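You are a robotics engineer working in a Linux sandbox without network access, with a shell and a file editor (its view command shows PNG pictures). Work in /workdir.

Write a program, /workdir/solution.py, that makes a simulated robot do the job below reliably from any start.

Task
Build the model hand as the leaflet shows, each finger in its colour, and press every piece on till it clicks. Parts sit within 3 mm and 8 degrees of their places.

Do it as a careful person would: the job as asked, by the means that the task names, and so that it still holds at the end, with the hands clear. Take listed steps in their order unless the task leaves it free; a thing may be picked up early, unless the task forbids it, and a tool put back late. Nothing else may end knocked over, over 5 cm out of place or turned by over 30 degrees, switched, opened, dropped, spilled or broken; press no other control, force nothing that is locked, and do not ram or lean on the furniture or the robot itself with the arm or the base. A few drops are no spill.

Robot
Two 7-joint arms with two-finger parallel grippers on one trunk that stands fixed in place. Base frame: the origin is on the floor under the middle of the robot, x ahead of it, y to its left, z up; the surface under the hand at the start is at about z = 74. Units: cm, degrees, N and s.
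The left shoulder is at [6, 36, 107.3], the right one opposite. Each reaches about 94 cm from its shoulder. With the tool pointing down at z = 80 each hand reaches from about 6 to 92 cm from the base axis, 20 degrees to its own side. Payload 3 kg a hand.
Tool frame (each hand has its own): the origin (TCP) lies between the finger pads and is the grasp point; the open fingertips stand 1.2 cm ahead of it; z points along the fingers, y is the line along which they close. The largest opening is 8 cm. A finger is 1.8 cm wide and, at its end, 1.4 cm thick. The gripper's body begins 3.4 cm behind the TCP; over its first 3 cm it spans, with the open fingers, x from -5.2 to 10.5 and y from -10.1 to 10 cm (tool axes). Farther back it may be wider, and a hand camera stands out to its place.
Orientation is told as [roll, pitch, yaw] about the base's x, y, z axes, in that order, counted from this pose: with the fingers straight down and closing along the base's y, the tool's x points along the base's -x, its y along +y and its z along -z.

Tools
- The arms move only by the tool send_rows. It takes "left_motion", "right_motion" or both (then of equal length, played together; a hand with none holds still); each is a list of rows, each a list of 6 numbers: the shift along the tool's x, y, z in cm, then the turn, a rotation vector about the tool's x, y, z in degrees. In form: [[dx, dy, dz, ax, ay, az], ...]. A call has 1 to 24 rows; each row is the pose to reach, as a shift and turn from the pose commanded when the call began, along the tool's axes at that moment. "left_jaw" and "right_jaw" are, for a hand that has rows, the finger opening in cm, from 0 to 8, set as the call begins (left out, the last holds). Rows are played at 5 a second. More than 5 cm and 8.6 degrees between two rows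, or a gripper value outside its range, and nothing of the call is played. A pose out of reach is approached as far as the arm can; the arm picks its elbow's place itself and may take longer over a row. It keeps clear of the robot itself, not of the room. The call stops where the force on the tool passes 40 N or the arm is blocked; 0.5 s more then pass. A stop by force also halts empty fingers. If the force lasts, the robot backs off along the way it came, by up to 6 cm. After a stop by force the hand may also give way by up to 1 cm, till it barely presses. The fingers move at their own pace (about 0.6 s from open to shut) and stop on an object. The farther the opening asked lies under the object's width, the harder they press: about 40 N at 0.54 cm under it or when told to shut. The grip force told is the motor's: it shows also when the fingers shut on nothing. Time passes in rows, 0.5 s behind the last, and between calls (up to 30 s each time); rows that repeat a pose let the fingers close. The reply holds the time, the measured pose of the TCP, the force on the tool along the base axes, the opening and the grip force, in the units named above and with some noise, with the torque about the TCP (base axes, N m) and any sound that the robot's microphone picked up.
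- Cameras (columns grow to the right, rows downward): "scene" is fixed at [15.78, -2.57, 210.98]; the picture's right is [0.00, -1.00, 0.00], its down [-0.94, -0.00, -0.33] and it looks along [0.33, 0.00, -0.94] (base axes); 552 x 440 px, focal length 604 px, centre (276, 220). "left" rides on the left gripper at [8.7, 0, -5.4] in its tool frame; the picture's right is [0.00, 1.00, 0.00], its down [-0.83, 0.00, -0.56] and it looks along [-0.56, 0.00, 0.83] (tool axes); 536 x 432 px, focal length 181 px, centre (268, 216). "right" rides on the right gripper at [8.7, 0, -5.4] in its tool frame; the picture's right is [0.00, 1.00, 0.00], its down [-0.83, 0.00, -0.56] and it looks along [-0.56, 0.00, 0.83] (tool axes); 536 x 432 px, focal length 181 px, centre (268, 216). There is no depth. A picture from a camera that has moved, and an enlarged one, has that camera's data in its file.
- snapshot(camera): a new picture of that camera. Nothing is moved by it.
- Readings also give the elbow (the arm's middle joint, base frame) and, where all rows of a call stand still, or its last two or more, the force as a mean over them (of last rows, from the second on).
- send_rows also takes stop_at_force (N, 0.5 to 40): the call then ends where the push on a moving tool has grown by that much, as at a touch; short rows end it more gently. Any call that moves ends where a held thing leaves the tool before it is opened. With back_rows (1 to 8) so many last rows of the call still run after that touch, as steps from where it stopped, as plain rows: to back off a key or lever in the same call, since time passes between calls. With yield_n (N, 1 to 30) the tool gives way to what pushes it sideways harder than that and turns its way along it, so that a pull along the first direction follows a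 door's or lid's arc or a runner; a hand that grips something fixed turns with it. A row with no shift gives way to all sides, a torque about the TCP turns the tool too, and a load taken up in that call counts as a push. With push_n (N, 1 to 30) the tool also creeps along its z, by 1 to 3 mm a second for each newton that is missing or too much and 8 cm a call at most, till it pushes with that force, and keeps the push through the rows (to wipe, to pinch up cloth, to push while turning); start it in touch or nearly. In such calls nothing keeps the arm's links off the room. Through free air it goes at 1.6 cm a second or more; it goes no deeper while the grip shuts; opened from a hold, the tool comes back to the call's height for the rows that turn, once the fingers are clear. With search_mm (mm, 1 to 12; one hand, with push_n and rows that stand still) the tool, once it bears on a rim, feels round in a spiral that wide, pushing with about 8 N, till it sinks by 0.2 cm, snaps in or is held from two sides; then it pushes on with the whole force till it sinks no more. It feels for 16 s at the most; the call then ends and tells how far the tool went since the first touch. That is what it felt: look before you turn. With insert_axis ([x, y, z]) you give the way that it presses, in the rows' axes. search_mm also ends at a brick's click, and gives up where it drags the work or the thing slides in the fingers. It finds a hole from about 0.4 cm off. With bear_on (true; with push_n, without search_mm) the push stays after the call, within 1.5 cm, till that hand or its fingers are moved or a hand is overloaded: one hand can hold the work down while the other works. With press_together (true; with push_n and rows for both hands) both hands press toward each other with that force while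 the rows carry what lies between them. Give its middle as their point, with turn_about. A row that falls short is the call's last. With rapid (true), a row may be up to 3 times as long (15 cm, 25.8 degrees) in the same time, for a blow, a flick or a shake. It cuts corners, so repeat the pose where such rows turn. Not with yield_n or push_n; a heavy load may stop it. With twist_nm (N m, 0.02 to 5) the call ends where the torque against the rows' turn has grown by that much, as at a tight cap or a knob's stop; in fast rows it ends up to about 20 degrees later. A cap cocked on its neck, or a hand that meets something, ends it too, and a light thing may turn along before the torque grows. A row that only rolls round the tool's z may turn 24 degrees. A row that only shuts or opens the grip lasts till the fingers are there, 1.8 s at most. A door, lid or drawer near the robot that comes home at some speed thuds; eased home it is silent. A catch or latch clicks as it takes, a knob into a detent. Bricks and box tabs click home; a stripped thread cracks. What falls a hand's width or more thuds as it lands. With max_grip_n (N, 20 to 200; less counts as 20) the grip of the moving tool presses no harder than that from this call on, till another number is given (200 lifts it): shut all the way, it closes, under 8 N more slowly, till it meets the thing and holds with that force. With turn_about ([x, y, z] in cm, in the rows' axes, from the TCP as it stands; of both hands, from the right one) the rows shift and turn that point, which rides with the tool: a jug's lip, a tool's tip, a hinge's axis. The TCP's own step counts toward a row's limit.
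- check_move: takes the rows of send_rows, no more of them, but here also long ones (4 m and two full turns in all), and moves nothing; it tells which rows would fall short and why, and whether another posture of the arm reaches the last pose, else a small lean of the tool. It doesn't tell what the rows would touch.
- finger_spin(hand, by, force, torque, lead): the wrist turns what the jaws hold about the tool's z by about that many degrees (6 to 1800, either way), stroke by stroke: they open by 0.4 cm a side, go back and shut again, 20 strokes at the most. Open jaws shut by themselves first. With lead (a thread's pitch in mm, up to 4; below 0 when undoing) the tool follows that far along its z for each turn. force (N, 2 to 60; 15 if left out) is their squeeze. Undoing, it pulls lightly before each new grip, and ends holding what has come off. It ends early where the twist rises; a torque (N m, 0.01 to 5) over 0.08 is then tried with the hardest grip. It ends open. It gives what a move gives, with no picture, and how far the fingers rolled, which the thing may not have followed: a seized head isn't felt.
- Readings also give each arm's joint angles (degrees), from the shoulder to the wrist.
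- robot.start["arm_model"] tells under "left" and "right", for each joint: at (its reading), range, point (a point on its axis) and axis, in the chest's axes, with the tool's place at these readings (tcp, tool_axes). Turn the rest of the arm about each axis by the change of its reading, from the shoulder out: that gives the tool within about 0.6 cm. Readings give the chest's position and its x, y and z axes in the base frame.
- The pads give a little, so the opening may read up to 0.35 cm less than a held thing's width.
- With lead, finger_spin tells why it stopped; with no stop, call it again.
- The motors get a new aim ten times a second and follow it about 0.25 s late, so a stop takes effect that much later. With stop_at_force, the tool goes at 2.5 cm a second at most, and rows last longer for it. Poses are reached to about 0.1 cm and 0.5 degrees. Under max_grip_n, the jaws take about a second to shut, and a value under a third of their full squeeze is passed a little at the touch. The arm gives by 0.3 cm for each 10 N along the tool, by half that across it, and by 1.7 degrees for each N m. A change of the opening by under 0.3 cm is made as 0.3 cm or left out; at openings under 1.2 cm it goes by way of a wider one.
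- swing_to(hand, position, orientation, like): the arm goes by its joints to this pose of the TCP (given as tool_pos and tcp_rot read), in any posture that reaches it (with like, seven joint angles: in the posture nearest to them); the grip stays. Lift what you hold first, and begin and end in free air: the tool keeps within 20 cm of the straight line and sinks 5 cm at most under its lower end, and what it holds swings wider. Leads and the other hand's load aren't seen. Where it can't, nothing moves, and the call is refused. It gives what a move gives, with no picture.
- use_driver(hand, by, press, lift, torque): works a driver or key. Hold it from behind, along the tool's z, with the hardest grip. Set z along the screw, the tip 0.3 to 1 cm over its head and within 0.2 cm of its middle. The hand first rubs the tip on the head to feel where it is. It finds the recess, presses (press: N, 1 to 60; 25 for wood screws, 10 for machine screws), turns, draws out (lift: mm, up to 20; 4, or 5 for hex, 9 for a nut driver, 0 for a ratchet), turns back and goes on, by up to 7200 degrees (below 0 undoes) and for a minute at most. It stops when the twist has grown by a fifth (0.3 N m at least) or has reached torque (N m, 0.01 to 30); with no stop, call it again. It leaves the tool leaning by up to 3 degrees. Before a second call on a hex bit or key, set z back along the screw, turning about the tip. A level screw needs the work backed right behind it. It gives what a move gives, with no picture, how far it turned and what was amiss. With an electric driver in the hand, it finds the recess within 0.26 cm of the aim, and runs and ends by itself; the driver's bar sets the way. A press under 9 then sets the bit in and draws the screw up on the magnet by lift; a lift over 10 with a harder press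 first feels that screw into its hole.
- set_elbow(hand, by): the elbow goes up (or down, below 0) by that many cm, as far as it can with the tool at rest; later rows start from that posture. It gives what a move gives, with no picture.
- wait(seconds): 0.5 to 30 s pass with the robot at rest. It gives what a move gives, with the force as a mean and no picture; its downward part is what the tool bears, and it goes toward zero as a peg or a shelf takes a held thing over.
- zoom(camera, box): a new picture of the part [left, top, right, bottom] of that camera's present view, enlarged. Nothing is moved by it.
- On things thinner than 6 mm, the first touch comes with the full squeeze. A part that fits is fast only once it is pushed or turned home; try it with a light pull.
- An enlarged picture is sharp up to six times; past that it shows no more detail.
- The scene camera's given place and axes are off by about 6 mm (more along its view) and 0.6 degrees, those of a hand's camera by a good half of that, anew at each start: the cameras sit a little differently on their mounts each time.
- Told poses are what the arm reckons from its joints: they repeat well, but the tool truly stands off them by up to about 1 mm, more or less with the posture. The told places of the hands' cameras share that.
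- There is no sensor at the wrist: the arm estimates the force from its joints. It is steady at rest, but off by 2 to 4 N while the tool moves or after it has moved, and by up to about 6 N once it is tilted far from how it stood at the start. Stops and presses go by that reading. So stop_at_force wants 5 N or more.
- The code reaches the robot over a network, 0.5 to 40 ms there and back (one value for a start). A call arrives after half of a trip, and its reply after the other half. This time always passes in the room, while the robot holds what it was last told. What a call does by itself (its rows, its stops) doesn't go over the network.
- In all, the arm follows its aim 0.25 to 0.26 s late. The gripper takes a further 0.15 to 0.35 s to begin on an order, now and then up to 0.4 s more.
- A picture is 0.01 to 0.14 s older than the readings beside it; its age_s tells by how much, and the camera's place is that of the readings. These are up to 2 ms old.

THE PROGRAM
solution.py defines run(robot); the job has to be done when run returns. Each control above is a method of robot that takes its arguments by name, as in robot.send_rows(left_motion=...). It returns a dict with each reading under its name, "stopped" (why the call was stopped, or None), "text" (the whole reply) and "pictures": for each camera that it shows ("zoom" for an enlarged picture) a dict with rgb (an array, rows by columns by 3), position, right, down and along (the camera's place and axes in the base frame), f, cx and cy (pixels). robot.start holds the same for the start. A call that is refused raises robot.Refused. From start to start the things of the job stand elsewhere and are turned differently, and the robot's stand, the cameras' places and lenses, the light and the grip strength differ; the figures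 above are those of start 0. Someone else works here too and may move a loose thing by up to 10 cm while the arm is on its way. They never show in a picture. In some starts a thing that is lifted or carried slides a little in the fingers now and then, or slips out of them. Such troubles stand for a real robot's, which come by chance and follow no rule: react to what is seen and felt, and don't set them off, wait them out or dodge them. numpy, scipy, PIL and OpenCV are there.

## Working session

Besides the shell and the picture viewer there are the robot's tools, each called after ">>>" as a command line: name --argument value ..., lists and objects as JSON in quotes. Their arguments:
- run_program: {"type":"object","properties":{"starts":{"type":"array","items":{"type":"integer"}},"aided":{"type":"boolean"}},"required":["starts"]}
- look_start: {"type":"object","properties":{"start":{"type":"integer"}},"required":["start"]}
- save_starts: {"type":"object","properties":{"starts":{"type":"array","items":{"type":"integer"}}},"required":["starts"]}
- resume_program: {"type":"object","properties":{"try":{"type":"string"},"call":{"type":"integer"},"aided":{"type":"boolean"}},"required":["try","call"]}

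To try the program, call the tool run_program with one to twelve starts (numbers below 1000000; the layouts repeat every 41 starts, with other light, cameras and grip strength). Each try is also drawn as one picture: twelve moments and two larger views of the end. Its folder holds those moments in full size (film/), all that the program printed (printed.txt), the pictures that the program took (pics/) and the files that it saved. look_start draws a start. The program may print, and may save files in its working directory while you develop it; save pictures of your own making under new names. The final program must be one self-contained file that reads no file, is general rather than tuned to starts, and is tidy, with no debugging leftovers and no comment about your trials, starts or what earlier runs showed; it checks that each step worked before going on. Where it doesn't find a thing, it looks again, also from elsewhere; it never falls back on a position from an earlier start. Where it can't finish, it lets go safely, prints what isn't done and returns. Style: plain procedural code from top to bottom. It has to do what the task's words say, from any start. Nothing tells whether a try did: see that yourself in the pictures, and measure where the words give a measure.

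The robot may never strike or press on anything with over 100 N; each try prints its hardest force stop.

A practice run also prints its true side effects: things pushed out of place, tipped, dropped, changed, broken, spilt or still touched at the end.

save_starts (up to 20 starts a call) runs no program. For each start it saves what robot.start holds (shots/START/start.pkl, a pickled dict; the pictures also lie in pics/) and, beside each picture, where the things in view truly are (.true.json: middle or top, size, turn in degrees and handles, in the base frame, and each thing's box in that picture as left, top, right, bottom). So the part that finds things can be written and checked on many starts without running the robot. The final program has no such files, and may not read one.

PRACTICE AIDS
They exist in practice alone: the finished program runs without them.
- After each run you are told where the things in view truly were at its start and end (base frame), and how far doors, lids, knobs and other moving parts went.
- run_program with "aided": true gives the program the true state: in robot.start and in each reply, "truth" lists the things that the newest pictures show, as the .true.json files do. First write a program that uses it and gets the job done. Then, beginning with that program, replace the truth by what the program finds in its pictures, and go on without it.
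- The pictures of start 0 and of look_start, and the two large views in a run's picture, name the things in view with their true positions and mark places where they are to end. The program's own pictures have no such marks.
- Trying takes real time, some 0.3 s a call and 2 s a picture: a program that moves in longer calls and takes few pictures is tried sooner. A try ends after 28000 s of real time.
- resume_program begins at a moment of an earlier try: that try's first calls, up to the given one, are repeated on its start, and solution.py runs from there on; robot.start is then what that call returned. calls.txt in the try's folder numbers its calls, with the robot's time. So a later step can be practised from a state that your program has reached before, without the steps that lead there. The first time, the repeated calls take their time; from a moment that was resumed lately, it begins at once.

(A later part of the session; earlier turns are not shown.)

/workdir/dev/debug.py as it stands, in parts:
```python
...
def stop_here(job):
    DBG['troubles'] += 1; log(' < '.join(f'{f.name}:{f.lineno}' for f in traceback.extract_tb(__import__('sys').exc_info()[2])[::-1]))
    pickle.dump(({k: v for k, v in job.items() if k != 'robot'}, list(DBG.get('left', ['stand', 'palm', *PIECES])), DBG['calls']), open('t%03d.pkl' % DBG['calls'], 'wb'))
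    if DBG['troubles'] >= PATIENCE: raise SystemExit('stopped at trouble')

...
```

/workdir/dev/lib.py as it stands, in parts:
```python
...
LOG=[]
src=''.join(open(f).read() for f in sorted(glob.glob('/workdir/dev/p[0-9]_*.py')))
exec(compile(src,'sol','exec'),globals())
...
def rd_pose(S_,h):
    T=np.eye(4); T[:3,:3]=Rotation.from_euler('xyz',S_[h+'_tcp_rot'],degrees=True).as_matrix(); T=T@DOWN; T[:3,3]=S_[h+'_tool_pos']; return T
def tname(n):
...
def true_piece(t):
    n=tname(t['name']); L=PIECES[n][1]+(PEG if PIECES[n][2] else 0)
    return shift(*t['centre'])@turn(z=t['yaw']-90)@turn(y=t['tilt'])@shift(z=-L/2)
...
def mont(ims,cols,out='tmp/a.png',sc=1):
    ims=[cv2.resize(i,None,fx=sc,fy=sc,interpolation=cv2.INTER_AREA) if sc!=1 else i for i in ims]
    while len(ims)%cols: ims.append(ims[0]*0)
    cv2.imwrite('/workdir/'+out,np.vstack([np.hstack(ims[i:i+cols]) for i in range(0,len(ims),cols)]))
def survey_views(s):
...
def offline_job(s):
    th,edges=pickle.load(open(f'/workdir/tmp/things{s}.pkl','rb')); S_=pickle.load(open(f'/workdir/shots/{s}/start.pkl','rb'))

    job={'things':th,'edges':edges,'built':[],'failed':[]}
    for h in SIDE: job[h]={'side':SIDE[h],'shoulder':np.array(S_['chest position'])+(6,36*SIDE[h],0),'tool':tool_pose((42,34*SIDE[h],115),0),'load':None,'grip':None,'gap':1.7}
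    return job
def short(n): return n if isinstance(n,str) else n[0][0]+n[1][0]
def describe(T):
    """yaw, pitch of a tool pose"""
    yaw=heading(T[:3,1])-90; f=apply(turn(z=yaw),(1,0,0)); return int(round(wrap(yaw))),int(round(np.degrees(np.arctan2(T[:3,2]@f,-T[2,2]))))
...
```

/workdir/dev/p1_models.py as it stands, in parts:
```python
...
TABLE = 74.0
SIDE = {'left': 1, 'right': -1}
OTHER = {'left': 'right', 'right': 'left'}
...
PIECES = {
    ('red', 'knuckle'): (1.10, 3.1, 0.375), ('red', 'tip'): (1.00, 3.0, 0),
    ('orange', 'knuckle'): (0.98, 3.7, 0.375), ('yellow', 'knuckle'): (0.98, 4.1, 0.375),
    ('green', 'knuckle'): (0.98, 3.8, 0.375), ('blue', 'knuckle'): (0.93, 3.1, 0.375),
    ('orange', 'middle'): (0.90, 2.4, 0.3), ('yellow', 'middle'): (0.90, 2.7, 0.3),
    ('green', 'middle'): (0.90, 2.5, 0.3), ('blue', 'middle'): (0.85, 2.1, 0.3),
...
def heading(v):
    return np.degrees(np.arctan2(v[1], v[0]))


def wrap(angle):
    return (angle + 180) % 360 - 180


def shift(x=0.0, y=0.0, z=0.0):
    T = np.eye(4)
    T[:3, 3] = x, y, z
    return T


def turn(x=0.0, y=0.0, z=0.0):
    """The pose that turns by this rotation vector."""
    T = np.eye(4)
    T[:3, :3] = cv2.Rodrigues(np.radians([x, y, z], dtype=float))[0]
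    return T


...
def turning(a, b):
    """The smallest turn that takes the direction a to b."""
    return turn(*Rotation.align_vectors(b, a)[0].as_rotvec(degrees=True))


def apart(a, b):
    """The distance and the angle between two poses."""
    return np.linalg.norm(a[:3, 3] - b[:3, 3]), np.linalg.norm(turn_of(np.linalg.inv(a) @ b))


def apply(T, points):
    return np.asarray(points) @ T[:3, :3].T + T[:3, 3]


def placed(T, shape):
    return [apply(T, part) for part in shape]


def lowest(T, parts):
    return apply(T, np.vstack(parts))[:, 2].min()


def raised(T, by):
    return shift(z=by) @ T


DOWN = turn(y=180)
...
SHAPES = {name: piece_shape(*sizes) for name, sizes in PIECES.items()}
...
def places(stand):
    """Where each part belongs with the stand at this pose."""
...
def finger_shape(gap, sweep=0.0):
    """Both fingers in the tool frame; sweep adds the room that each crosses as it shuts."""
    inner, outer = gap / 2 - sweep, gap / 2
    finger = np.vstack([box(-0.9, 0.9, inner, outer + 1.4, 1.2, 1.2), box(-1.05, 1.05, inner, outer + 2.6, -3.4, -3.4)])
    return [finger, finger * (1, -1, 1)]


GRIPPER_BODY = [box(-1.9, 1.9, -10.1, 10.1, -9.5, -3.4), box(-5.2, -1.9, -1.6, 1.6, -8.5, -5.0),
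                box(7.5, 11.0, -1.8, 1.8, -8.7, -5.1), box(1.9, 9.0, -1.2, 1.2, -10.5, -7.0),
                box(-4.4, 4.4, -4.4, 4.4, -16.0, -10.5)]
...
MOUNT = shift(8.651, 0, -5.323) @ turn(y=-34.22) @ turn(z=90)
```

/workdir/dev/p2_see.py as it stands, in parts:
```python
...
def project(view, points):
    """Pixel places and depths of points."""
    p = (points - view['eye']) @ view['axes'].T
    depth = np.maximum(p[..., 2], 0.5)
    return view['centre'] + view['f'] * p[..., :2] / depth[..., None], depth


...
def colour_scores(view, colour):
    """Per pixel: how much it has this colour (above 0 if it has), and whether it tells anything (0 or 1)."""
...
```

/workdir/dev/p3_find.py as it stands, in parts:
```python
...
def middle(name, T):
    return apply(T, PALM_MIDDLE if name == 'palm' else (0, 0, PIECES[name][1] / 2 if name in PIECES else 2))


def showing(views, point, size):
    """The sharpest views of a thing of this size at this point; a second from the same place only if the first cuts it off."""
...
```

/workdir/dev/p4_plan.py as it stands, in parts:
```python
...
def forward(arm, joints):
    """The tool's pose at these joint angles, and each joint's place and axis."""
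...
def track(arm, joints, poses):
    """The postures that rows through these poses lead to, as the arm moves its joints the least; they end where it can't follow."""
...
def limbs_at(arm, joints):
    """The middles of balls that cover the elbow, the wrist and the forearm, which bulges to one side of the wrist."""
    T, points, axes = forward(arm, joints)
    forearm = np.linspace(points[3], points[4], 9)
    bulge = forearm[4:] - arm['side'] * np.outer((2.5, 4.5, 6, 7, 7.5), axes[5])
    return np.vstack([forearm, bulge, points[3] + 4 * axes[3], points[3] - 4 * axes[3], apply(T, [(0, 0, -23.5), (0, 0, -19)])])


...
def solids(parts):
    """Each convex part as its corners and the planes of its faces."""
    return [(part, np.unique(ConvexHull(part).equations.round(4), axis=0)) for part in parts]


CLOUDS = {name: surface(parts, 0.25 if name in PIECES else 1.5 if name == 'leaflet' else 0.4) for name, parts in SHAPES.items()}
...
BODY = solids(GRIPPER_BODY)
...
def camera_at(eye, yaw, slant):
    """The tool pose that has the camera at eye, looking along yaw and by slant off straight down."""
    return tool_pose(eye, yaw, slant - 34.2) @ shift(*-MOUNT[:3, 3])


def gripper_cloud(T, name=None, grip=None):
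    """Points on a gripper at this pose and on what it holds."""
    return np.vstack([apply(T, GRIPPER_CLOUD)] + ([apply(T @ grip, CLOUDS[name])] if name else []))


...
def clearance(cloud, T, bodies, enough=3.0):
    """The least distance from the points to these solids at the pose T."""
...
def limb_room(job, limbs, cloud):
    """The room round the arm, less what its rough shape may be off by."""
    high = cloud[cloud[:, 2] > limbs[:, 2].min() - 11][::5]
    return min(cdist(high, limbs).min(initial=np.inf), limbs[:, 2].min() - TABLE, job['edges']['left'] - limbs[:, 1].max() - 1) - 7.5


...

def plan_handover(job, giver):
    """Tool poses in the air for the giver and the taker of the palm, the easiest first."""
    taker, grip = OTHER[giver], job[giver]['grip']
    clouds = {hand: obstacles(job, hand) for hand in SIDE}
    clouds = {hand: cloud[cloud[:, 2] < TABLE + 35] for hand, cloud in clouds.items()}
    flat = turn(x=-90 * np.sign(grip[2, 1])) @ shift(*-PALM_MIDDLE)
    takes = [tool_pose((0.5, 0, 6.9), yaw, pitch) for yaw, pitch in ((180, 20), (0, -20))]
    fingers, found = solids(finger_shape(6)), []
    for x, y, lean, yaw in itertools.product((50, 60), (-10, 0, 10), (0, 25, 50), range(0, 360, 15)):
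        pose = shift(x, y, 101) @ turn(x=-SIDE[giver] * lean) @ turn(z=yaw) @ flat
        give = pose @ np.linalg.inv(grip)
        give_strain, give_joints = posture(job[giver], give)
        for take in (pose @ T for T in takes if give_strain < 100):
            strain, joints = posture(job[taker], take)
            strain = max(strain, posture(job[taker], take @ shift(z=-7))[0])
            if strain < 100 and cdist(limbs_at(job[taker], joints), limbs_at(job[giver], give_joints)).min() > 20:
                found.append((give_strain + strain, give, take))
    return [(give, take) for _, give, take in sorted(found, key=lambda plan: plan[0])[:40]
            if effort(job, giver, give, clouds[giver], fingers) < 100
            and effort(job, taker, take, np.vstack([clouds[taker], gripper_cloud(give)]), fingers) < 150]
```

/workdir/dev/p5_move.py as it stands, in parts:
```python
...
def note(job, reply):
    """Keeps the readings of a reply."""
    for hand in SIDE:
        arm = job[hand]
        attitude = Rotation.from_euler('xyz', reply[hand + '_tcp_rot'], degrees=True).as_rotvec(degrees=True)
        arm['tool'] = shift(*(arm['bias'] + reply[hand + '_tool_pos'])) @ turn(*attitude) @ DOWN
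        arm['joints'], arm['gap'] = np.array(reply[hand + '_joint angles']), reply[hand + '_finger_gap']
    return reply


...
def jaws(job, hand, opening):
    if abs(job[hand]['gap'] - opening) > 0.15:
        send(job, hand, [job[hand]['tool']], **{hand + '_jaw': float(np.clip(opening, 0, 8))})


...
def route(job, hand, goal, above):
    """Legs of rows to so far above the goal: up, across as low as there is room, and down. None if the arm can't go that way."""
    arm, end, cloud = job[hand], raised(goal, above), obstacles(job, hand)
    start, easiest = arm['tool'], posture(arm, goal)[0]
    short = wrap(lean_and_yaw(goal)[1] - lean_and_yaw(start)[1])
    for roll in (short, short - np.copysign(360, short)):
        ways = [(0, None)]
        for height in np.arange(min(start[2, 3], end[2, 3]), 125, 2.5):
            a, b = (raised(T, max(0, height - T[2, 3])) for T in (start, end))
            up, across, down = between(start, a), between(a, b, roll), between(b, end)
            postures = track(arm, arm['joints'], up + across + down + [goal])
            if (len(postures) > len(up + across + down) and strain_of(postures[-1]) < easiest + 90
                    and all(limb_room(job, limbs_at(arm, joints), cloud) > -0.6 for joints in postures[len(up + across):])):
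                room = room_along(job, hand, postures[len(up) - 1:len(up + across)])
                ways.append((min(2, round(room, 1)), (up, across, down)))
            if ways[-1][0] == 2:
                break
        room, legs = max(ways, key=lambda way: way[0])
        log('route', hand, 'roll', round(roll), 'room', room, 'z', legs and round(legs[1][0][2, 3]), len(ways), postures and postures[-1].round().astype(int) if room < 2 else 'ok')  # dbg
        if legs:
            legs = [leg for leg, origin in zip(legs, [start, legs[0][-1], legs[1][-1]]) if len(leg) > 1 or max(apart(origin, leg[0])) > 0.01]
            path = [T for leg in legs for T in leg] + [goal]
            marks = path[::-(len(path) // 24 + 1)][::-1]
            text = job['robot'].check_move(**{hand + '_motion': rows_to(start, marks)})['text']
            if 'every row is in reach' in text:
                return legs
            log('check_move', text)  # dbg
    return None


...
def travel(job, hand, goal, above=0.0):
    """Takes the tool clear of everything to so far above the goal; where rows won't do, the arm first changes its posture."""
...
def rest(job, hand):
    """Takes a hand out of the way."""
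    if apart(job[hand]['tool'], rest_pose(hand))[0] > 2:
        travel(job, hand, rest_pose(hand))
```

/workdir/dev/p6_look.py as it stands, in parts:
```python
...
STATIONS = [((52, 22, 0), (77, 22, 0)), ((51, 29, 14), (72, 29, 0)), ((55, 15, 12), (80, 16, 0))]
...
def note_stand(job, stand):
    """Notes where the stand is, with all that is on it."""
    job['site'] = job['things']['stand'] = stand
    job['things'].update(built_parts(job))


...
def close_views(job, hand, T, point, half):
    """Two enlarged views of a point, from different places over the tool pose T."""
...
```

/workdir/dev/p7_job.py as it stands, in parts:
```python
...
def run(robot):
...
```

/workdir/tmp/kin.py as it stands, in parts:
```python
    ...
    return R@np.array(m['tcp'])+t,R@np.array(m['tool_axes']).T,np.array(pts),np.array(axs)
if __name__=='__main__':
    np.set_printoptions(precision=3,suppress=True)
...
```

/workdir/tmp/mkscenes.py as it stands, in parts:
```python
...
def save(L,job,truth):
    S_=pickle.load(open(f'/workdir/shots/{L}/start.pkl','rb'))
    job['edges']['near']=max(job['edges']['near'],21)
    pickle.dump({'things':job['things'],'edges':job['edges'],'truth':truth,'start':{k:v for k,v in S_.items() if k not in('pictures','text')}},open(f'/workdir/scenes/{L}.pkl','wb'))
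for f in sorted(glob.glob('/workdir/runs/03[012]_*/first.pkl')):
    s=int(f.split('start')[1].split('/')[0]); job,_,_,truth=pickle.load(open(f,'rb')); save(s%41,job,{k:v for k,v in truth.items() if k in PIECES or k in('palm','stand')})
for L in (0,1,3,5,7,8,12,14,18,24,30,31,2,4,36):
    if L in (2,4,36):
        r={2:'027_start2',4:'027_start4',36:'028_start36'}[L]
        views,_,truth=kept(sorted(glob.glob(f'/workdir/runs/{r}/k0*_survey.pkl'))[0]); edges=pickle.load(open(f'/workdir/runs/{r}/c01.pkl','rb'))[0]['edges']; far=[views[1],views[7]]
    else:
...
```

```bash
cd /workdir && sed -i "s/^for L in (0,1,3,5,7,8,12,14,18,24,30,31,2,4,36):/for L in map(int,sys.argv[1:]):/; s#edges=pickle.load(open(f'/workdir/runs/{r}/c01.pkl','rb'))\[0\]\['edges'\]#edges={k:float(v) for k,v in __import__('re').findall(r'(near|left|right):([-0-9.]+)',[l for l in open(f'/workdir/runs/{r}/log.txt') if 'surveyed' in l][0])}#" tmp/mkscenes.py && python tmp/mkscenes.py 2 4 36 | sed -E 's/ +/ /g; s/np.float64//g'; cat > tmp/t13.py <<'EOF'
exec(open('/workdir/dev/lib.py').read())
ims=[]
for L,n in ((3,('blue','middle')),(14,('blue','knuckle')),(5,('blue','knuckle'))):
    D,cams,views=survey_views(L); sc=pickle.load(open(f'/workdir/scenes/{L}.pkl','rb')); t=sc['truth'][n]; p=np.array(t['centre']); print(L,p,sc['things']['leaflet'][:2,3],heading(sc['things']['leaflet'][:3,0]))
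    seen=showing(views,p,5)
    for v in (seen+seen)[:3]:
        u=project(v,p)[0].astype(int); r=int(6*v['f']/project(v,p)[1])
        im=cv2.getRectSubPix(np.ascontiguousarray(v['rgb'][:,:,::-1]),(2*r,2*r),tuple(map(float,u))); s=colour_scores(v,'blue')[0]
        sm=cv2.getRectSubPix(np.clip(128+120*s,0,255).astype(np.uint8),(2*r,2*r),tuple(map(float,u)))
        ims+= [cv2.resize(im,(180,180)),cv2.cvtColor(cv2.resize(sm,(180,180)),cv2.COLOR_GRAY2BGR)]
mont(ims,6)
EOF
python tmp/t13.py
```

```text
2 12 16 stand [0.13 0.03] 0.1 | palm [-0.04 0.06 -0. ] yaw 0.6 tilt 90.0/90 {'near': 26.5, 'left': 53.5, 'right': -66.5}
4 12 16 stand [-0.31 -0.04] 0.3 | palm [-0.14 -0.09 -0. ] yaw -0.2 tilt 90.0/90 {'near': 26.5, 'left': 53.5, 'right': -66.75}
36 12 16 stand [-0.22 -0.53] 0.4 | palm [-0.01 -0.13 0.1 ] yaw 0.3 tilt 0.7/0 {'near': 21.5, 'left': 53.25, 'right': -67.5}
3 [ 74.2 -24.3  74.8] [86.  5.] -2.0
14 [ 91.7 -21.4  74.9] [89.5  3.5] 6.000000000000001
5 [ 61.1 -38.6  74.9] [87.  1.] -2.0
```

View /workdir/tmp/a.png

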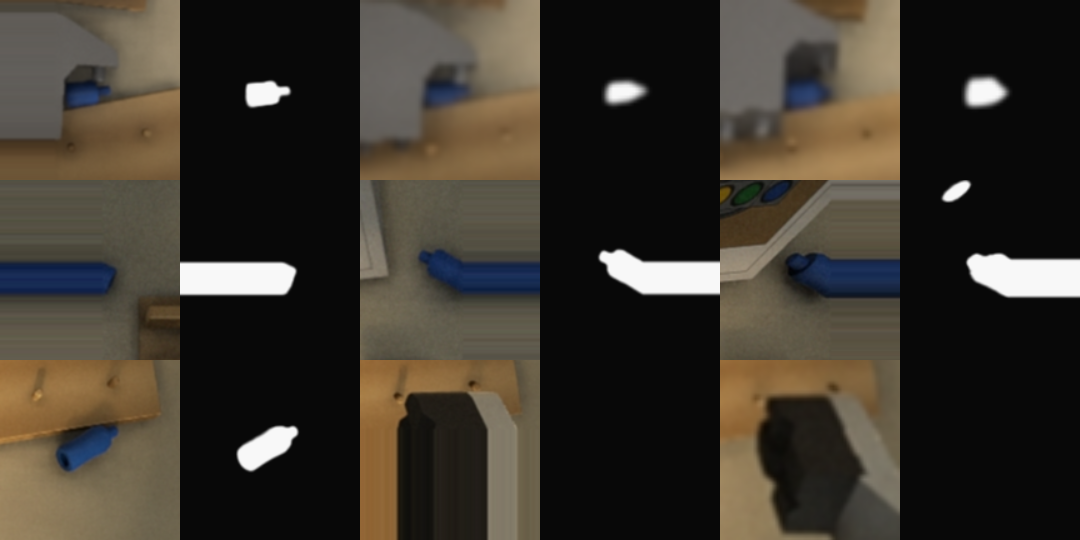

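```bash
cd /workdir && cat > tmp/fake.py <<'EOF'
"""Kinematic stand-in: python tmp/fake.py L... ; perception is replaced by the true poses."""
exec(open('/workdir/dev/lib.py').read())
import traceback,copy
VERB=int(os.environ.get('V',0)); SEED=int(os.environ.get('SEED',0)); STOP=int(os.environ.get('STOP',16))
def fmt(a):
    if isinstance(a,(float,np.floating)): return '%.2f'%a
    if isinstance(a,(list,tuple)): return '('+' '.join(map(fmt,a))+')'
    return str(a).replace('\n',' ')
OUT=[]
def log(*a):
    if VERB>1 or VERB and a[0] not in('send','route','lowered','pressed','picked') or VERB and a[0]=='route' and a[5]==0: print('   ',' '.join(map(fmt,a))[:200],flush=True)
    if a[0]=='plan': W.last=a
    if a[0]=='swing': W.ev.append('swing'+('+load' if W.held[a[1]] else ''))
    if a[0] in('aside','drag','handover'): W.ev.append(a[0]+('(%s %.0f)'%(short(a[1]),a[2]) if a[0]=='aside' else ''))
    if a[0]=='picked' and W.last[2]>330: W.ev.append('cost%.0f'%W.last[2])
    if a[0]=='site': W.ev.append('site%s'%a[2])
    if a[0]=='TROUBLE': W.ev.append('TROUBLE[%s]'%a[2])
def keep(*a): pass
def show(*a): return ''
def extra(r): return ''
def surveyed(job): pass
def recorder(r): return r
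def resumed(job): W.job=job; return job
def steps_left(job,steps): return steps[:STOP]
def checkpoint(job,steps):
    done=(['stand','palm',*PIECES])[min(STOP,16)-len(steps)-1]
    if W.ev: OUT.append(short(done)+':'+','.join(W.ev))
    W.ev=[]
def stop_here(job):
    if VERB: print(' < '.join(f'{f.name}:{f.lineno}' for f in traceback.extract_tb(sys.exc_info()[2])[::-1]))
    W.troubles+=1
    if W.troubles==1: pickle.dump({k:v for k,v in job.items() if k!='robot'},open(f'/workdir/tmp/trouble{W.L}.pkl','wb'))
    if W.troubles>3: raise SystemExit
class World:
    class Refused(Exception): pass
    def __init__(s,L):
        sc=pickle.load(open(f'/workdir/scenes/{L}.pkl','rb')); s.L=L; s.edges=sc['edges']; s.things=dict(sc['things']); s.ev=[]; s.troubles=0; s.rows=0; s.worst={}
        rng=np.random.default_rng(SEED*100+L)
        for n,t in sc['truth'].items():
            if n in PIECES:
                T=true_piece(t); s.things[n]=raised(T,max(0,TABLE-lowest(T,SHAPES[n])))
            if n=='palm' and abs(wrap(heading(s.things[n][:3,0])-t['yaw']))>90: s.things[n]=s.things[n]@shift(-1.7)@turn(z=180)@shift(1.7)
        if SEED:
            for n in s.things:
                if n in PIECES or n=='palm':
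                    c=middle(n,s.things[n]); s.things[n]=shift(*c)@shift(*rng.normal(0,0.12,2))@turn(z=rng.normal(0,1.5))@shift(*-c)@s.things[n]
        st=sc['start']; s.arm={h:{'side':SIDE[h],'shoulder':np.add(st['chest position'],(6,36*SIDE[h],0))} for h in SIDE}
        s.q={h:np.array(st[h+'_joint angles']) for h in SIDE}; s.gap={h:8.0 for h in SIDE}; s.held={h:None for h in SIDE}
        s.start=dict(s.reply(),**{'chest position':st['chest position']})
        s.start['pictures']={}
        for h in SIDE:
            C=s.tool(h)@MOUNT; s.start['pictures'][h]={'position':C[:3,3],'right':C[:3,0],'down':C[:3,1],'along':C[:3,2]}
    def tool(s,h): return forward(s.arm[h],s.q[h])[0]
    def reply(s,text='',stopped=None):
        r={'text':text,'stopped':stopped}
        for h in SIDE:
            T=s.tool(h); r.update({h+'_tool_pos':T[:3,3],h+'_tcp_rot':Rotation.from_matrix((T@DOWN)[:3,:3]).as_euler('xyz',degrees=True),h+'_joint angles':s.q[h],h+'_finger_gap':s.gap[h]})
        return r
    def poses(s,h,rows): T=s.tool(h); return [T@shift(*r[:3])@turn(*r[3:]) for r in rows]
    def check_move(s,**kw): return {'text':'every row is in reach'}
    def hit(s,h,qs,tag,touch=False):
        o=OTHER[h]; held=s.held[h]; gone=[x[0] for x in s.held.values() if x]
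        names=[n for n in s.things if n not in gone]
        clouds=[apply(s.things[n],CLOUDS[n]) for n in names]; cloud=np.vstack(clouds)
        fing=solids(finger_shape(s.gap[h])); load=held and solids(placed(held[1],SHAPES[held[0]]))
        oc=gripper_cloud(s.tool(o)); ol=limbs_at(s.arm[o],s.q[o])
        for q in qs:
            T=forward(s.arm[h],q)[0]; limbs=limbs_at(s.arm[h],q)
            vals={'body':clearance(cloud,T,BODY,1),'limb':limb_room({'edges':s.edges},limbs,cloud)+1.5,'table':lowest(T,GRIPPER_BODY+finger_shape(s.gap[h]))-TABLE+0.5*touch,
                  'arms':min(cdist(limbs,ol).min()-13,cdist(limbs,oc).min()-6.5,clearance(oc,T,BODY+fing,1))}
            if not touch:
                vals['finger']=clearance(cloud[cloud[:,2]>lowest(T,finger_shape(0))-0.02],T,fing,1)+0.15
                if held: vals['load']=clearance(cloud,T,load,1)+0.3
            for k,v in vals.items():
                if v<0 and not any(e.startswith('HIT '+k) for e in s.ev):
                    near=names[int(np.argmin([clearance(c,T,BODY if k=='body' else fing if k=='finger' else load,5) for c in clouds]))] if k in('body','finger','load') else ''
                    s.ev.append('HIT %s %.1f %s %s'%(k,v,near and short(near),tag)); log(s.ev[-1],T[:3,3],describe(T))
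    def send_rows(s,stop_at_force=None,push_n=None,insert_axis=None,**kw):
        h='left' if 'left_motion' in kw else 'right'; rows=np.array([[0]*6]+kw[h+'_motion']); assert len(rows)<=25
        poses=s.poses(h,rows[1:]); text=''; T0=s.tool(h)
        for a,b in zip([T0]+poses,poses):
            d,an=apart(a,b)
            if d>5 or an>8.6: raise s.Refused('row too long %.1f %.1f'%(d,an))
        if h+'_jaw' in kw:
            g=kw[h+'_jaw']
            if g==0:
                s.gap[h]=0
                for n,P in s.things.items():
                    loc=apply(np.linalg.inv(T0)@P,CLOUDS[n]); m=(abs(loc[:,0])<0.9)&(abs(loc[:,1])<3.5)&(abs(loc[:,2]-0.2)<1)
                    if m.sum()>3 and (n in PIECES or n in('palm','stand')) and n==W.last[1]:
                        G=np.linalg.inv(T0)@P; s.gap[h]=np.ptp(loc[m,1])-0.1
                        if n in PIECES and abs(G[1,2])<0.7:
                            c=middle(n,G); G=shift(c[0],0,c[2])@turning(G[:3,2],G[:3,2]*(1,0,1))@shift(*-c)@G; s.gap[h]=1.85*PIECES[n][0]
                        elif n=='palm' and abs(G[1,1])>0.7:
                            G=turning(G[:3,1],(0,np.sign(G[1,1]),0))@G; G[1,3]=0; s.gap[h]=2.38
                        s.held[h]=(n,G); break
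            else: s.gap[h]=g; s.held[h]=None
        held=s.held[h]
        if stop_at_force and held:
            n,G=held; seat=places(s.things['stand'])[n]
            if n!='stand' and np.linalg.norm((poses[-1]@G-seat)[:2,3])<0.2 and stop_at_force==12: poses=[raised(poses[-1],(seat-poses[-1]@G)[2,3])]; text='snap'
            else: poses[-1]=raised(poses[-1],max(0,TABLE-lowest(poses[-1]@G,SHAPES[n])))
        elif stop_at_force==7: poses[-1]=raised(poses[-1],0.6)
        qs=track(s.arm[h],s.q[h],poses); s.rows+=len(poses)+3
        fr=[f.name for f in traceback.extract_stack()[-7:-2]]
        if len(poses)>1 or apart(T0,poses[0])[0]>0.01 or h+'_jaw' in kw and kw[h+'_jaw']: s.hit(h,qs,'/'.join(fr[-3:]),touch=bool(push_n) or stop_at_force and (held or stop_at_force==7))
        if qs: s.q[h]=qs[-1]
        if held: s.things[held[0]]=s.tool(h)@held[1]
        if push_n==10: s.things['palm']=shift(*(s.tool(h)-T0)[:2,3])@s.things['palm']
        return s.reply(text)
    def swing_to(s,hand,position,orientation,like):
        s.hit(hand,np.linspace(s.q[hand],like,16),'swing'); s.q[hand]=np.array(like)
        if s.held[hand]: s.things[s.held[hand][0]]=s.tool(hand)@s.held[hand][1]
        return s.reply()
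def survey(job):
    stations=STATIONS[job['surveys']%len(STATIONS)]; job['surveys']+=1
    for hand,side in SIDE.items():
        rest(job,OTHER[hand])
        for x,y,slant in stations: travel(job,hand,camera_at((x,side*y,112),180,slant)); jaws(job,hand,8)
    job['edges']=W.edges; job['things']=dict(W.things); note_stand(job,W.things['stand'])
def look(*a): return None
def inspect(job,name,hand,T):
    close_views(job,hand,T,middle(name,job['things'][name]),6 if name in PIECES else 11); job['things'][name]=W.things[name]
def sight_peg(job,*a): note_stand(job,W.things['stand']); return 1
def measure_grip(job,hand,*a): job[hand]['grip']=W.held[hand][1]
_print=print
if __name__=='__main__':
  for L in map(int,sys.argv[1:]):
    W=World(L); OUT.clear(); t0=time.time()
    import io,contextlib
    try:
        with contextlib.redirect_stdout(sys.stdout if VERB else io.StringIO()): run(W)
    except SystemExit: OUT.append('GAVE UP')
    except Exception: OUT.append('CRASH '+traceback.format_exc()[-600:])
    print(L,'built',len(W.job['built']),'%.0fs'%(time.time()-t0),'|',' | '.join(OUT+W.ev),flush=True)
EOF
export OMP_NUM_THREADS=1 OPENBLAS_NUM_THREADS=1; (timeout 550 python tmp/fake.py 1 6 9 > tmp/f1.txt 2>&1 &  timeout 550 python tmp/fake.py 8 10 11 > tmp/f2.txt 2>&1; wait); cat tmp/f1.txt tmp/f2.txt
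```

```text
1 built 0 0s | CRASH                                                         ~~~~~^^^^^^^^^^^^^^^^^^^^^^^^^^^^^^^^^^^^^^^^^^^^^^^^^^^^^^^^^^^^^^^^^^^^^^^^^^^^^^^^^^^^^^^^^^^
  File "/workdir/tmp/fake.py", line 69, in hit
    vals={'body':clearance(cloud,T,BODY,1),'limb':limb_room({'edges':s.edges},limbs,cloud)+1.5,'table':lowest(T,GRIPPER_BODY+finger_shape(s.gap[h]))-TABLE+0.5*touch,
                                                                                                                                                           ~~~^~~~~~
TypeError: unsupported operand type(s) for *: 'float' and 'NoneType'

6 built 0 0s | CRASH                                                         ~~~~~^^^^^^^^^^^^^^^^^^^^^^^^^^^^^^^^^^^^^^^^^^^^^^^^^^^^^^^^^^^^^^^^^^^^^^^^^^^^^^^^^^^^^^^^^^^
  File "/workdir/tmp/fake.py", line 69, in hit
    vals={'body':clearance(cloud,T,BODY,1),'limb':limb_room({'edges':s.edges},limbs,cloud)+1.5,'table':lowest(T,GRIPPER_BODY+finger_shape(s.gap[h]))-TABLE+0.5*touch,
                                                                                                                                                           ~~~^~~~~~
TypeError: unsupported operand type(s) for *: 'float' and 'NoneType'

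9 built 0 0s | CRASH                                                         ~~~~~^^^^^^^^^^^^^^^^^^^^^^^^^^^^^^^^^^^^^^^^^^^^^^^^^^^^^^^^^^^^^^^^^^^^^^^^^^^^^^^^^^^^^^^^^^^
  File "/workdir/tmp/fake.py", line 69, in hit
    vals={'body':clearance(cloud,T,BODY,1),'limb':limb_room({'edges':s.edges},limbs,cloud)+1.5,'table':lowest(T,GRIPPER_BODY+finger_shape(s.gap[h]))-TABLE+0.5*touch,
                                                                                                                                                           ~~~^~~~~~
TypeError: unsupported operand type(s) for *: 'float' and 'NoneType'

8 built 0 0s | CRASH                                                         ~~~~~^^^^^^^^^^^^^^^^^^^^^^^^^^^^^^^^^^^^^^^^^^^^^^^^^^^^^^^^^^^^^^^^^^^^^^^^^^^^^^^^^^^^^^^^^^^
  File "/workdir/tmp/fake.py", line 69, in hit
    vals={'body':clearance(cloud,T,BODY,1),'limb':limb_room({'edges':s.edges},limbs,cloud)+1.5,'table':lowest(T,GRIPPER_BODY+finger_shape(s.gap[h]))-TABLE+0.5*touch,
                                                                                                                                                           ~~~^~~~~~
TypeError: unsupported operand type(s) for *: 'float' and 'NoneType'

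10 built 0 0s | CRASH                                                         ~~~~~^^^^^^^^^^^^^^^^^^^^^^^^^^^^^^^^^^^^^^^^^^^^^^^^^^^^^^^^^^^^^^^^^^^^^^^^^^^^^^^^^^^^^^^^^^^
  File "/workdir/tmp/fake.py", line 69, in hit
    vals={'body':clearance(cloud,T,BODY,1),'limb':limb_room({'edges':s.edges},limbs,cloud)+1.5,'table':lowest(T,GRIPPER_BODY+finger_shape(s.gap[h]))-TABLE+0.5*touch,
                                                                                                                                                           ~~~^~~~~~
TypeError: unsupported operand type(s) for *: 'float' and 'NoneType'

11 built 0 0s | CRASH                                                         ~~~~~^^^^^^^^^^^^^^^^^^^^^^^^^^^^^^^^^^^^^^^^^^^^^^^^^^^^^^^^^^^^^^^^^^^^^^^^^^^^^^^^^^^^^^^^^^^
  File "/workdir/tmp/fake.py", line 69, in hit
    vals={'body':clearance(cloud,T,BODY,1),'limb':limb_room({'edges':s.edges},limbs,cloud)+1.5,'table':lowest(T,GRIPPER_BODY+finger_shape(s.gap[h]))-TABLE+0.5*touch,
                                                                                                                                                           ~~~^~~~~~
TypeError: unsupported operand type(s) for *: 'float' and 'NoneType'
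```

```bash
cd /workdir && sed -i 's/touch=bool(push_n) or stop_at_force and (held or stop_at_force==7))/touch=bool(push_n or stop_at_force and (held or stop_at_force==7)))/' tmp/fake.py; export OMP_NUM_THREADS=1 OPENBLAS_NUM_THREADS=1; (timeout 550 python tmp/fake.py 1 6 9 > tmp/f1.txt 2>&1 &  timeout 550 python tmp/fake.py 8 10 11 > tmp/f2.txt 2>&1; wait); cat tmp/f1.txt tmp/f2.txt | cut -c1-1200
```

```text
1 built 15 102s | stand:site[48.  0.] | palm:handover | rk:aside(rk 61),swing+load | rt:aside(rt 63) | ok:swing | bk:cost424,aside(bk 32),HIT arms -0.4  swing,swing,swing,swing,TROUBLE[no way there for the left hand],swing | bm:cost508,aside(bm 32),HIT table -0.2  put_down/let_go/jaws | yt:aside(yt 89),swing | gt:aside(gt 32),swing
6 built 15 47s | stand:site[48. -4.] | palm:handover | rt:swing | bk:swing | om:aside(om 72),swing | bm:swing | ot:aside(ot 63),swing+load
9 built 5 41s | stand:site[41.  0.] | palm:drag,handover | rk:aside(rk 51),swing | ok:aside(ok 23) | GAVE UP | swing | TROUBLE[there is no way to grip it] | TROUBLE[there is no way to grip it] | TROUBLE[there is no way to grip it] | TROUBLE[there is no way to grip it]
8 built 15 80s | stand:site[48. -4.] | bk:aside(bk 31),swing | ym:aside(ym 24) | gm:aside(gm 30) | ot:HIT arms -0.4  swing,swing,swing
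10 built 15 71s | stand:site[48.  0.] | palm:drag,handover | rk:aside(rk 47),swing+load | ok:swing,aside(ok 25),swing | yk:cost616 | gk:swing | ym:swing | bm:aside(bm 26) | ot:HIT arms -1.0  swing,swing,aside(ot 83),swing,swing+load | yt:swing | gt:aside(gt 16)
11 built 15 52s | stand:site[39. -2.] | palm:drag,handover | rt:swing+load | ok:swing | yk:aside(yk 72) | ot:swing | yt:swing | bt:HIT arms -2.6  swing,swing
```

```bash
cd /workdir && cat > tmp/all.sh <<'EOF'
#!/bin/bash
# all.sh out L... : the stand-in on these layouts, two at a time
export OMP_NUM_THREADS=1 OPENBLAS_NUM_THREADS=1
out=$1; shift; rm -rf /workdir/tmp/snap; mkdir -p /workdir/tmp/snap; cp /workdir/dev/p[0-9]_*.py /workdir/tmp/snap/
printf '%s\n' "$@" | SRC=/workdir/tmp/snap xargs -P 2 -n 1 python /workdir/tmp/fake.py > /workdir/tmp/$out 2>&1
sort -n -o /workdir/tmp/$out /workdir/tmp/$out
EOF
chmod +x tmp/all.sh; sed -i "s#glob.glob('/workdir/dev/p\[0-9\]_\*.py')#glob.glob(os.environ.get('SRC','/workdir/dev')+'/p[0-9]_*.py')#" dev/lib.py; grep -n SRC dev/lib.py; tmp/all.sh all1.txt 0 2 3 4 5 7 $(seq 12 40); cat tmp/all1.txt
```

```text
4:src=''.join(open(f).read() for f in sorted(glob.glob(os.environ.get('SRC','/workdir/dev')+'/p[0-9]_*.py')))
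Still running in the background as job /tmp/bash_jobs.1000/01665937b796 (pid 6506).
```

```bash
cd /workdir; sed -E 's/aside\([a-z]+ /as(/g; s/stand:site//; s/ +/ /g' tmp/all1.txt | cut -c1-700
```

```text
0 built 15 58s | [48. -2.] | palm:drag,handover | rk:TROUBLE[no place to look from],TROUBLE[no place to look from],as(56),swing+load | rt:as(101),swing+load | ok:swing | bk:as(27) | gm:cost386,as(33),HIT table -0.3 put_down/let_go/jaws | yt:swing
2 built 4 32s | [ 48. -10.] | palm:handover | rt:swing,as(47) | GAVE UP | TROUBLE[no way there for the left hand] | TROUBLE[no way there for the left hand] | TROUBLE[no way there for the left hand] | TROUBLE[no way there for the left hand]
3 built 15 60s | [39. 0.] | palm:drag,handover | rt:swing,as(60) | ok:as(29) | yk:as(84) | gk:swing | om:swing+load | gm:as(26) | bm:cost393,as(37),swing
4 built 15 65s | [48. 6.] | palm:handover | rk:swing,as(55),swing,swing+load | rt:swing,swing+load | ok:swing | gk:cost421 | bk:swing,cost506,as(26),swing+load | ym:cost331,as(34),HIT table -0.0 put_down/let_go/jaws | bm:swing | ot:as(69) | yt:swing | gt:as(17) | bt:HIT arms -0.4 close_views/travel/follow
5 built 15 62s | [43. 0.] | palm:drag,handover | rt:swing,as(83),swing+load | gk:swing | bk:cost357,as(27),HIT table -0.4 put_down/let_go/jaws | bm:as(24) | ot:as(62) | gt:as(23) | bt:cost342,as(17)
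7 built 15 76s | [39. 0.] | palm:handover | rt:as(67),swing+load | bk:TROUBLE[the right hand didn't get there: out of reach] | gm:as(32) | ot:as(76) | bt:as(38)
12 built 15 46s | [48. 0.] | palm:drag,drag,handover | rt:as(68),TROUBLE[the left hand didn't get there: out of reach],as(47),swing+load | ok:swing | yk:swing,as(29) | yt:swing+load
13 built 15 48s | [46. -6.] | palm:as(46) | rt:as(53),swing+load | om:TROUBLE[the left hand didn't get there: out of reach],as(75) | bm:cost390 | gt:swing | bt:swing
14 built 6 37s | stand:swing,site[42. 0.] | palm:handover | gk:TROUBLE[the fingers shut without it] | GAVE UP | swing | TROUBLE[there is no way to grip it] | TROUBLE[there is no way to grip it] | TROUBLE[there is no way to grip it]
15 built 15 62s | [48. 2.] | palm:cost345,handover | rt:swing,as(55),swing+load | ym:swing+load | ot:as(59) | yt:swing | bt:HIT arms -0.9 close_views/travel/follow,as(27)
16 built 15 82s | stand:swing,site[39. 0.] | palm:drag,handover | rt:as(46),swing,swing+load | ok:as(30) | om:swing | gt:cost353,as(27) | bt:as(40)
17 built 15 53s | [48. -8.] | palm:handover | rt:as(54),swing+load | bk:as(46) | om:as(67) | gm:as(31) | gt:swing | bt:HIT arms -2.8 swing,swing
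18 built 1 36s | [48. 0.] | GAVE UP | as(79) | swing | TROUBLE[no way there for the left hand] | as(67) | TROUBLE[no way there for the left hand] | as(67) | TROUBLE[no way there for the left hand] | as(67) | TROUBLE[no way there for the left hand]
19 built 15 84s | [39. -4.] | palm:drag,handover | rt:cost415,as(49) | ok:as(18),swing | om:as(71),swing+load | ot:swing | yt:swing | gt:HIT arms -0.4 close_views/travel/follow,as(33) | bt:as(29)
20 built 14 73s | [39. 8.] | palm:handover | rk:as(73) | rt:as(62) | ot:as(92),swing+load | GAVE UP | TROUBLE[no way there for the right hand] | TROUBLE[no way there for the right hand] | TROUBLE[no way there for the right hand] | TROUBLE[no way there for the right hand]
21 built 15 71s | [39. 0.] | palm:drag,handover | ok:TROUBLE[the fingers shut without it],swing+load | yk:cost350,as(51),HIT table -0.2 put_down/let_go/jaws | om:as(75),swing+load | ym:as(28),swing | gm:swing,as(31) | ot:as(71) | bt:swing
22 built 15 50s | [42. 0.] | rt:as(44) | gk:as(14) | ym:as(15) | ot:as(60) | yt:swing | gt:as(23) | bt:as(24)
23 built 15 52s | [48. -6.] | palm:drag,handover | rt:swing,as(57),swing+load | yk:as(536),swing | bm:as(43),swing | ot:HIT arms -0.7 close_views/travel/follow | gt:swing
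24 built 15 75s | [39. -6.] | palm:handover | rk:as(63),swing+load | rt:as(62) | ok:HIT arms -2.0 swing,swing,as(26) | bk:as(37) | om:as(88) | gm:as(33) | bt:as(32),HIT arms -1.3 close_views/travel/follow
25 built 15 66s | [ 48. -10.] | palm:handover | rt:swing | yk:as(34) | gk:as(37) | om:swing,cost386,as(33),HIT table -0.3 put_down/let_go/jaws | yt:swing,TROUBLE[no way there for the right hand],as(51)
26 built 15 64s | [41. 8.] | palm:handover | rk:as(84),swing+load | rt:swing | yk:TROUBLE[no place to look from] | bm:swing | ot:as(89),swing+load | bt:as(41)
27 built 2 25s | [48. -4.] | palm:drag,handover | rk:as(53),swing+load | GAVE UP | as(50) | TROUBLE[the left hand didn't get there: out of reach] | as(50) | TROUBLE[the left hand didn't get there: out of reach] | as(50) | TROUBLE[the left hand didn't get there: out of reach] | as(50) | TROUBLE[the left hand didn't get there: out of reach]
28 built 15 64s | [40. -8.] | palm:handover | rk:as(96) | ok:HIT arms -0.3 close_views/travel/follow | om:as(91),swing | gm:swing,as(24) | bm:swing,as(37) | gt:as(20)
29 built 15 58s | stand:swing,site[39. 4.] | palm:drag,handover | gk:cost338,as(44),HIT table -0.2 put_down/let_go/jaws | om:as(69) | ym:as(24) | gm:swing
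30 built 15 54s | [ 39. -10.] | rk:HIT body -0.1 palm pick/travel/follow | ok:swing,as(34) | bk:cost416 | ym:swing,HIT arms -5.0 close_views/travel/follow | ot:swing | yt:swing
31 built 15 82s | [39. -2.] | palm:drag,handover | ok:swing | yk:cost854,as(61),HIT table -0.2 put_down/let_go/jaws | gk:as(46) | ym:cost340,as(39),HIT table -0.4 put_down/let_go/jaws | gm:swing,as(36) | ot:as(79) | bt:swing
32 built 15 61s | [39. 0.] | palm:handover | yk:as(61) | gk:HIT arms -1.8 close_views/travel/follow | bk:swing | gm:as(19) | bm:swing,swing | yt:as(29)
33 built 15 54s | [40. 0.] | palm:handover | rk:as(64) | bk:as(36)
34 built 15 74s | [41. 0.] | palm:handover | rk:as(48),swing+load | rt:as(65) | yk:swing | bk:cost366,as(18),HIT table -0.4 put_down/let_go/jaws | ym:swing,as(34) | gm:as(21) | bm:as(26)
35 built 15 39s | [48. 2.] | palm:handover | bm:as(22) | yt:swing | gt:as(23)
36 built 9 82s | [ 48. -10.] | palm:cost452,as(130),swing+load | rk:as(96),swing+load | rt:swing | ok:TROUBLE[no place to look from],swing | gk:as(58) | om:cost364,as(79),swing | ym:as(44) | GAVE UP | TROUBLE[no way there for the right hand] | TROUBLE[no way there for the right hand] | TROUBLE[no way there for the right hand]
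37 built 15 56s | [48. 0.] | ok:as(45),swing | om:swing | ym:as(35),HIT arms -1.0 swing,swing,swing,swing,TROUBLE[no way there for the left hand],swing | ot:as(90) | gt:swing
38 built 15 75s | [48. 4.] | palm:handover | rt:swing,as(42) | ok:as(40) | yk:swing,TROUBLE[no way there for the right hand] | om:as(54),HIT table -0.4 put_down/let_go/jaws | gm:as(40) | bm:cost339,as(24) | yt:swing
39 built 15 61s | stand:swing,site[39. 0.] | palm:drag,handover | rt:swing,as(48) | bm:swing | swing
40 built 15 58s | [39. 0.] | palm:handover | rt:as(41),swing+load | bk:swing,TROUBLE[the right hand didn't get there: out of reach],as(34) | om:swing+load | ym:swing | ot:as(65) | bt:as(24)
```

```bash
cd /workdir && export OMP_NUM_THREADS=1 OPENBLAS_NUM_THREADS=1; show() { V=1 timeout 280 python tmp/fake.py $1 | sed -E 's/ +/ /g; s/\[ /[/g' > tmp/v$1.txt; }; (show 2; show 18; show 27) & (show 20; show 36); wait; for L in 2 18 27 20; do echo "== $L"; grep -m1 -B11 -A1 TROUBLE tmp/v$L.txt | cut -c1-160; done; echo == 36; grep -B7 -A1 'TROUBLE' tmp/v36.txt | head -24 | cut -c1-160
```

```text
== 2
 route left roll 40 room 0 z None 1 [-96 43 110 129 -42 74 -76]
 route left roll -320 room 0 z None 1 [-37 74 117 92 -36 110 -201]
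 route left roll 0 room 0 z None 1 [-31 56 86 105 -1 76 -94]
 route left roll -360 room 0 z None 1 [-18 81 113 85 -29 95 -205]
 route left roll 40 room 0 z None 1 [-96 43 110 129 -42 74 -76]
 route left roll -320 room 0 z None 1 [-37 74 117 92 -36 110 -201]
 route left roll 0 room 0 z None 1 [-31 56 86 105 -1 76 -94]
 route left roll -360 room 0 z None 1 [-18 81 113 85 -29 95 -205]
 route left roll 40 room 0 z None 1 [-96 43 110 129 -42 74 -76]
 route left roll -320 room 0 z None 1 [-37 74 117 92 -36 110 -201]
yellow knuckle: no way there for the left hand
 TROUBLE (yellow knuckle) no way there for the left hand
travel:1181 < rest:1203 < close_views:1322 < inspect:123 < fetch:1447 < add_part:1638 < do_step:1664
== 18
 route left roll 138 room 0 z None 1 [103 10 -70 146 -23 27 95]
 route left roll -222 room 0 z None 1 [103 10 -70 146 -23 27 95]
 route left roll 0 room 0 z None 1 [103 10 -70 146 -23 27 95]
 route left roll -360 room 0 z None 1 [103 10 -70 146 -23 27 95]
 route left roll 138 room 0 z None 1 [94 -32 -42 118 -44 87 112]
 route left roll -222 room 0 z None 1 [114 30 -52 142 -103 42 -12]
 route left roll 138 room 0 z None 1 [94 -32 -42 118 -44 87 112]
 route left roll -222 room 0 z None 1 [114 30 -52 142 -103 42 -12]
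 route left roll 138 room 0 z None 1 [94 -32 -42 118 -44 87 112]
 route left roll -222 room 0 z None 1 [114 30 -52 142 -103 42 -12]
red knuckle: no way there for the left hand
 TROUBLE (red knuckle) no way there for the left hand
travel:1181 < line_up:1548 < press_on:1595 < add_part:1641 < do_step:1664
== 27
 route left roll -105 room 0 z None 1 [-43 -70 105 138 -67 5 -25]
 route left roll 255 room 0 z None 1 [-19 -54 52 143 35 30 116]
 swing left [40.71 -4. 112. ] [47. -13. 14. 140. -87. 53. -58.] [47. -13. 14. 140. -87. 53. -58.]
 plan (red tip) 294.98 (left (156 -35) 4.43)
 plan (red tip) 294.98 (left (156 -35) 4.43)
 aside (red tip) 49.85 ([56.97 32.02 75.62] (-166 0))
 route left roll 38 room 0 z None 1 [34 32 -24 123 -63 -19 -120]
 route left roll -322 room 0 z None 1 [34 32 -24 123 -63 -19 -120]
 route left roll 38 room 0 z None 1 ()
 route left roll -322 room 0 z None 1 ()
red tip: the left hand didn't get there: out of reach
 TROUBLE (red tip) the left hand didn't get there: out of reach
follow:1076 < swing:1164 < travel:1178 < put_down:1471 < set_aside:1492 < add_part:1643 < do_step:1664
== 20
 route right roll -52 room 0 z None 1 [-101 34 112 130 -34 69 -81]
 route right roll 308 room 0 z None 1 [-37 70 114 89 -24 115 -204]
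 route right roll 0 room 0 z None 1 [-24 52 79 97 15 91 -105]
 route right roll -360 room 0 z None 1 [-4 25 47 83 43 112 109]
 route right roll -52 room 0 z None 1 [-101 34 112 130 -34 69 -81]
 route right roll 308 room 0 z None 1 [-37 70 114 89 -24 115 -204]
 route right roll 0 room 0 z None 1 [-24 52 79 97 15 91 -105]
 route right roll -360 room 0 z None 1 [-4 25 47 83 43 112 109]
 route right roll -52 room 0 z None 1 [-101 34 112 130 -34 69 -81]
 route right roll 308 room 0 z None 1 [-37 70 114 89 -24 115 -204]
blue tip: no way there for the right hand
 TROUBLE (blue tip) no way there for the right hand
travel:1181 < rest:1203 < close_views:1322 < inspect:123 < fetch:1447 < add_part:1638 < do_step:1664
== 36
 route right roll 0 room 0 z None 1 [38 46 -20 116 1 0 -144]
 route right roll 360 room 0 z None 1 [50 4 -31 98 -12 58 -205]
 swing right [58.78 -20.53 112. ] [-4. -12. 21. 131. -11. 40. -144.] [-4. -12. 21. 131. -11. 40. -144.]
 route right roll -163 room 0 z None 1 [-21 -44 85 169 46 -24 22]
 plan (orange knuckle) 13.19 (left (71 -35) 3.36)
 route right roll 104 room 0 z None 1 [2 -22 45 160 -122 33 -201]
orange knuckle: no place to look from
 TROUBLE (orange knuckle) no place to look from
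close_views:1330 < inspect:123 < fetch:1447 < add_part:1638 < do_step:1664
--
 route right roll -70 room 0 z None 1 [-107 28 116 130 -28 66 -86]
 route right roll 290 room 0 z None 1 [-33 70 114 71 -27 140 -204]
 route right roll 0 room 0 z None 1 [-27 52 73 82 3 125 -120]
 route right roll -360 room 0 z None 1 [8 31 18 60 33 147 109]
 route right roll -70 room 0 z None 1 [-107 28 116 130 -28 66 -86]
 route right roll 290 room 0 z None 1 [-36 71 113 76 -28 137 -205]
green middle: no way there for the right hand
 TROUBLE (green middle) no way there for the right hand
travel:1181 < rest:1203 < close_views:1322 < inspect:123 < fetch:1447 < add_part:1638 < do_step:1664
--
 route right roll -70 room 0 z None 1 [-107 28 116 130 -28 66 -86]
 route right roll 290 room 0 z None 1 [-33 70 114 71 -27 140 -204]
 route right roll 0 room 0 z None 1 [-27 52 73 82 3 125 -120]
 route right roll 360 room 0 z None 1 [-19 79 112 64 -9 137 -205]
```

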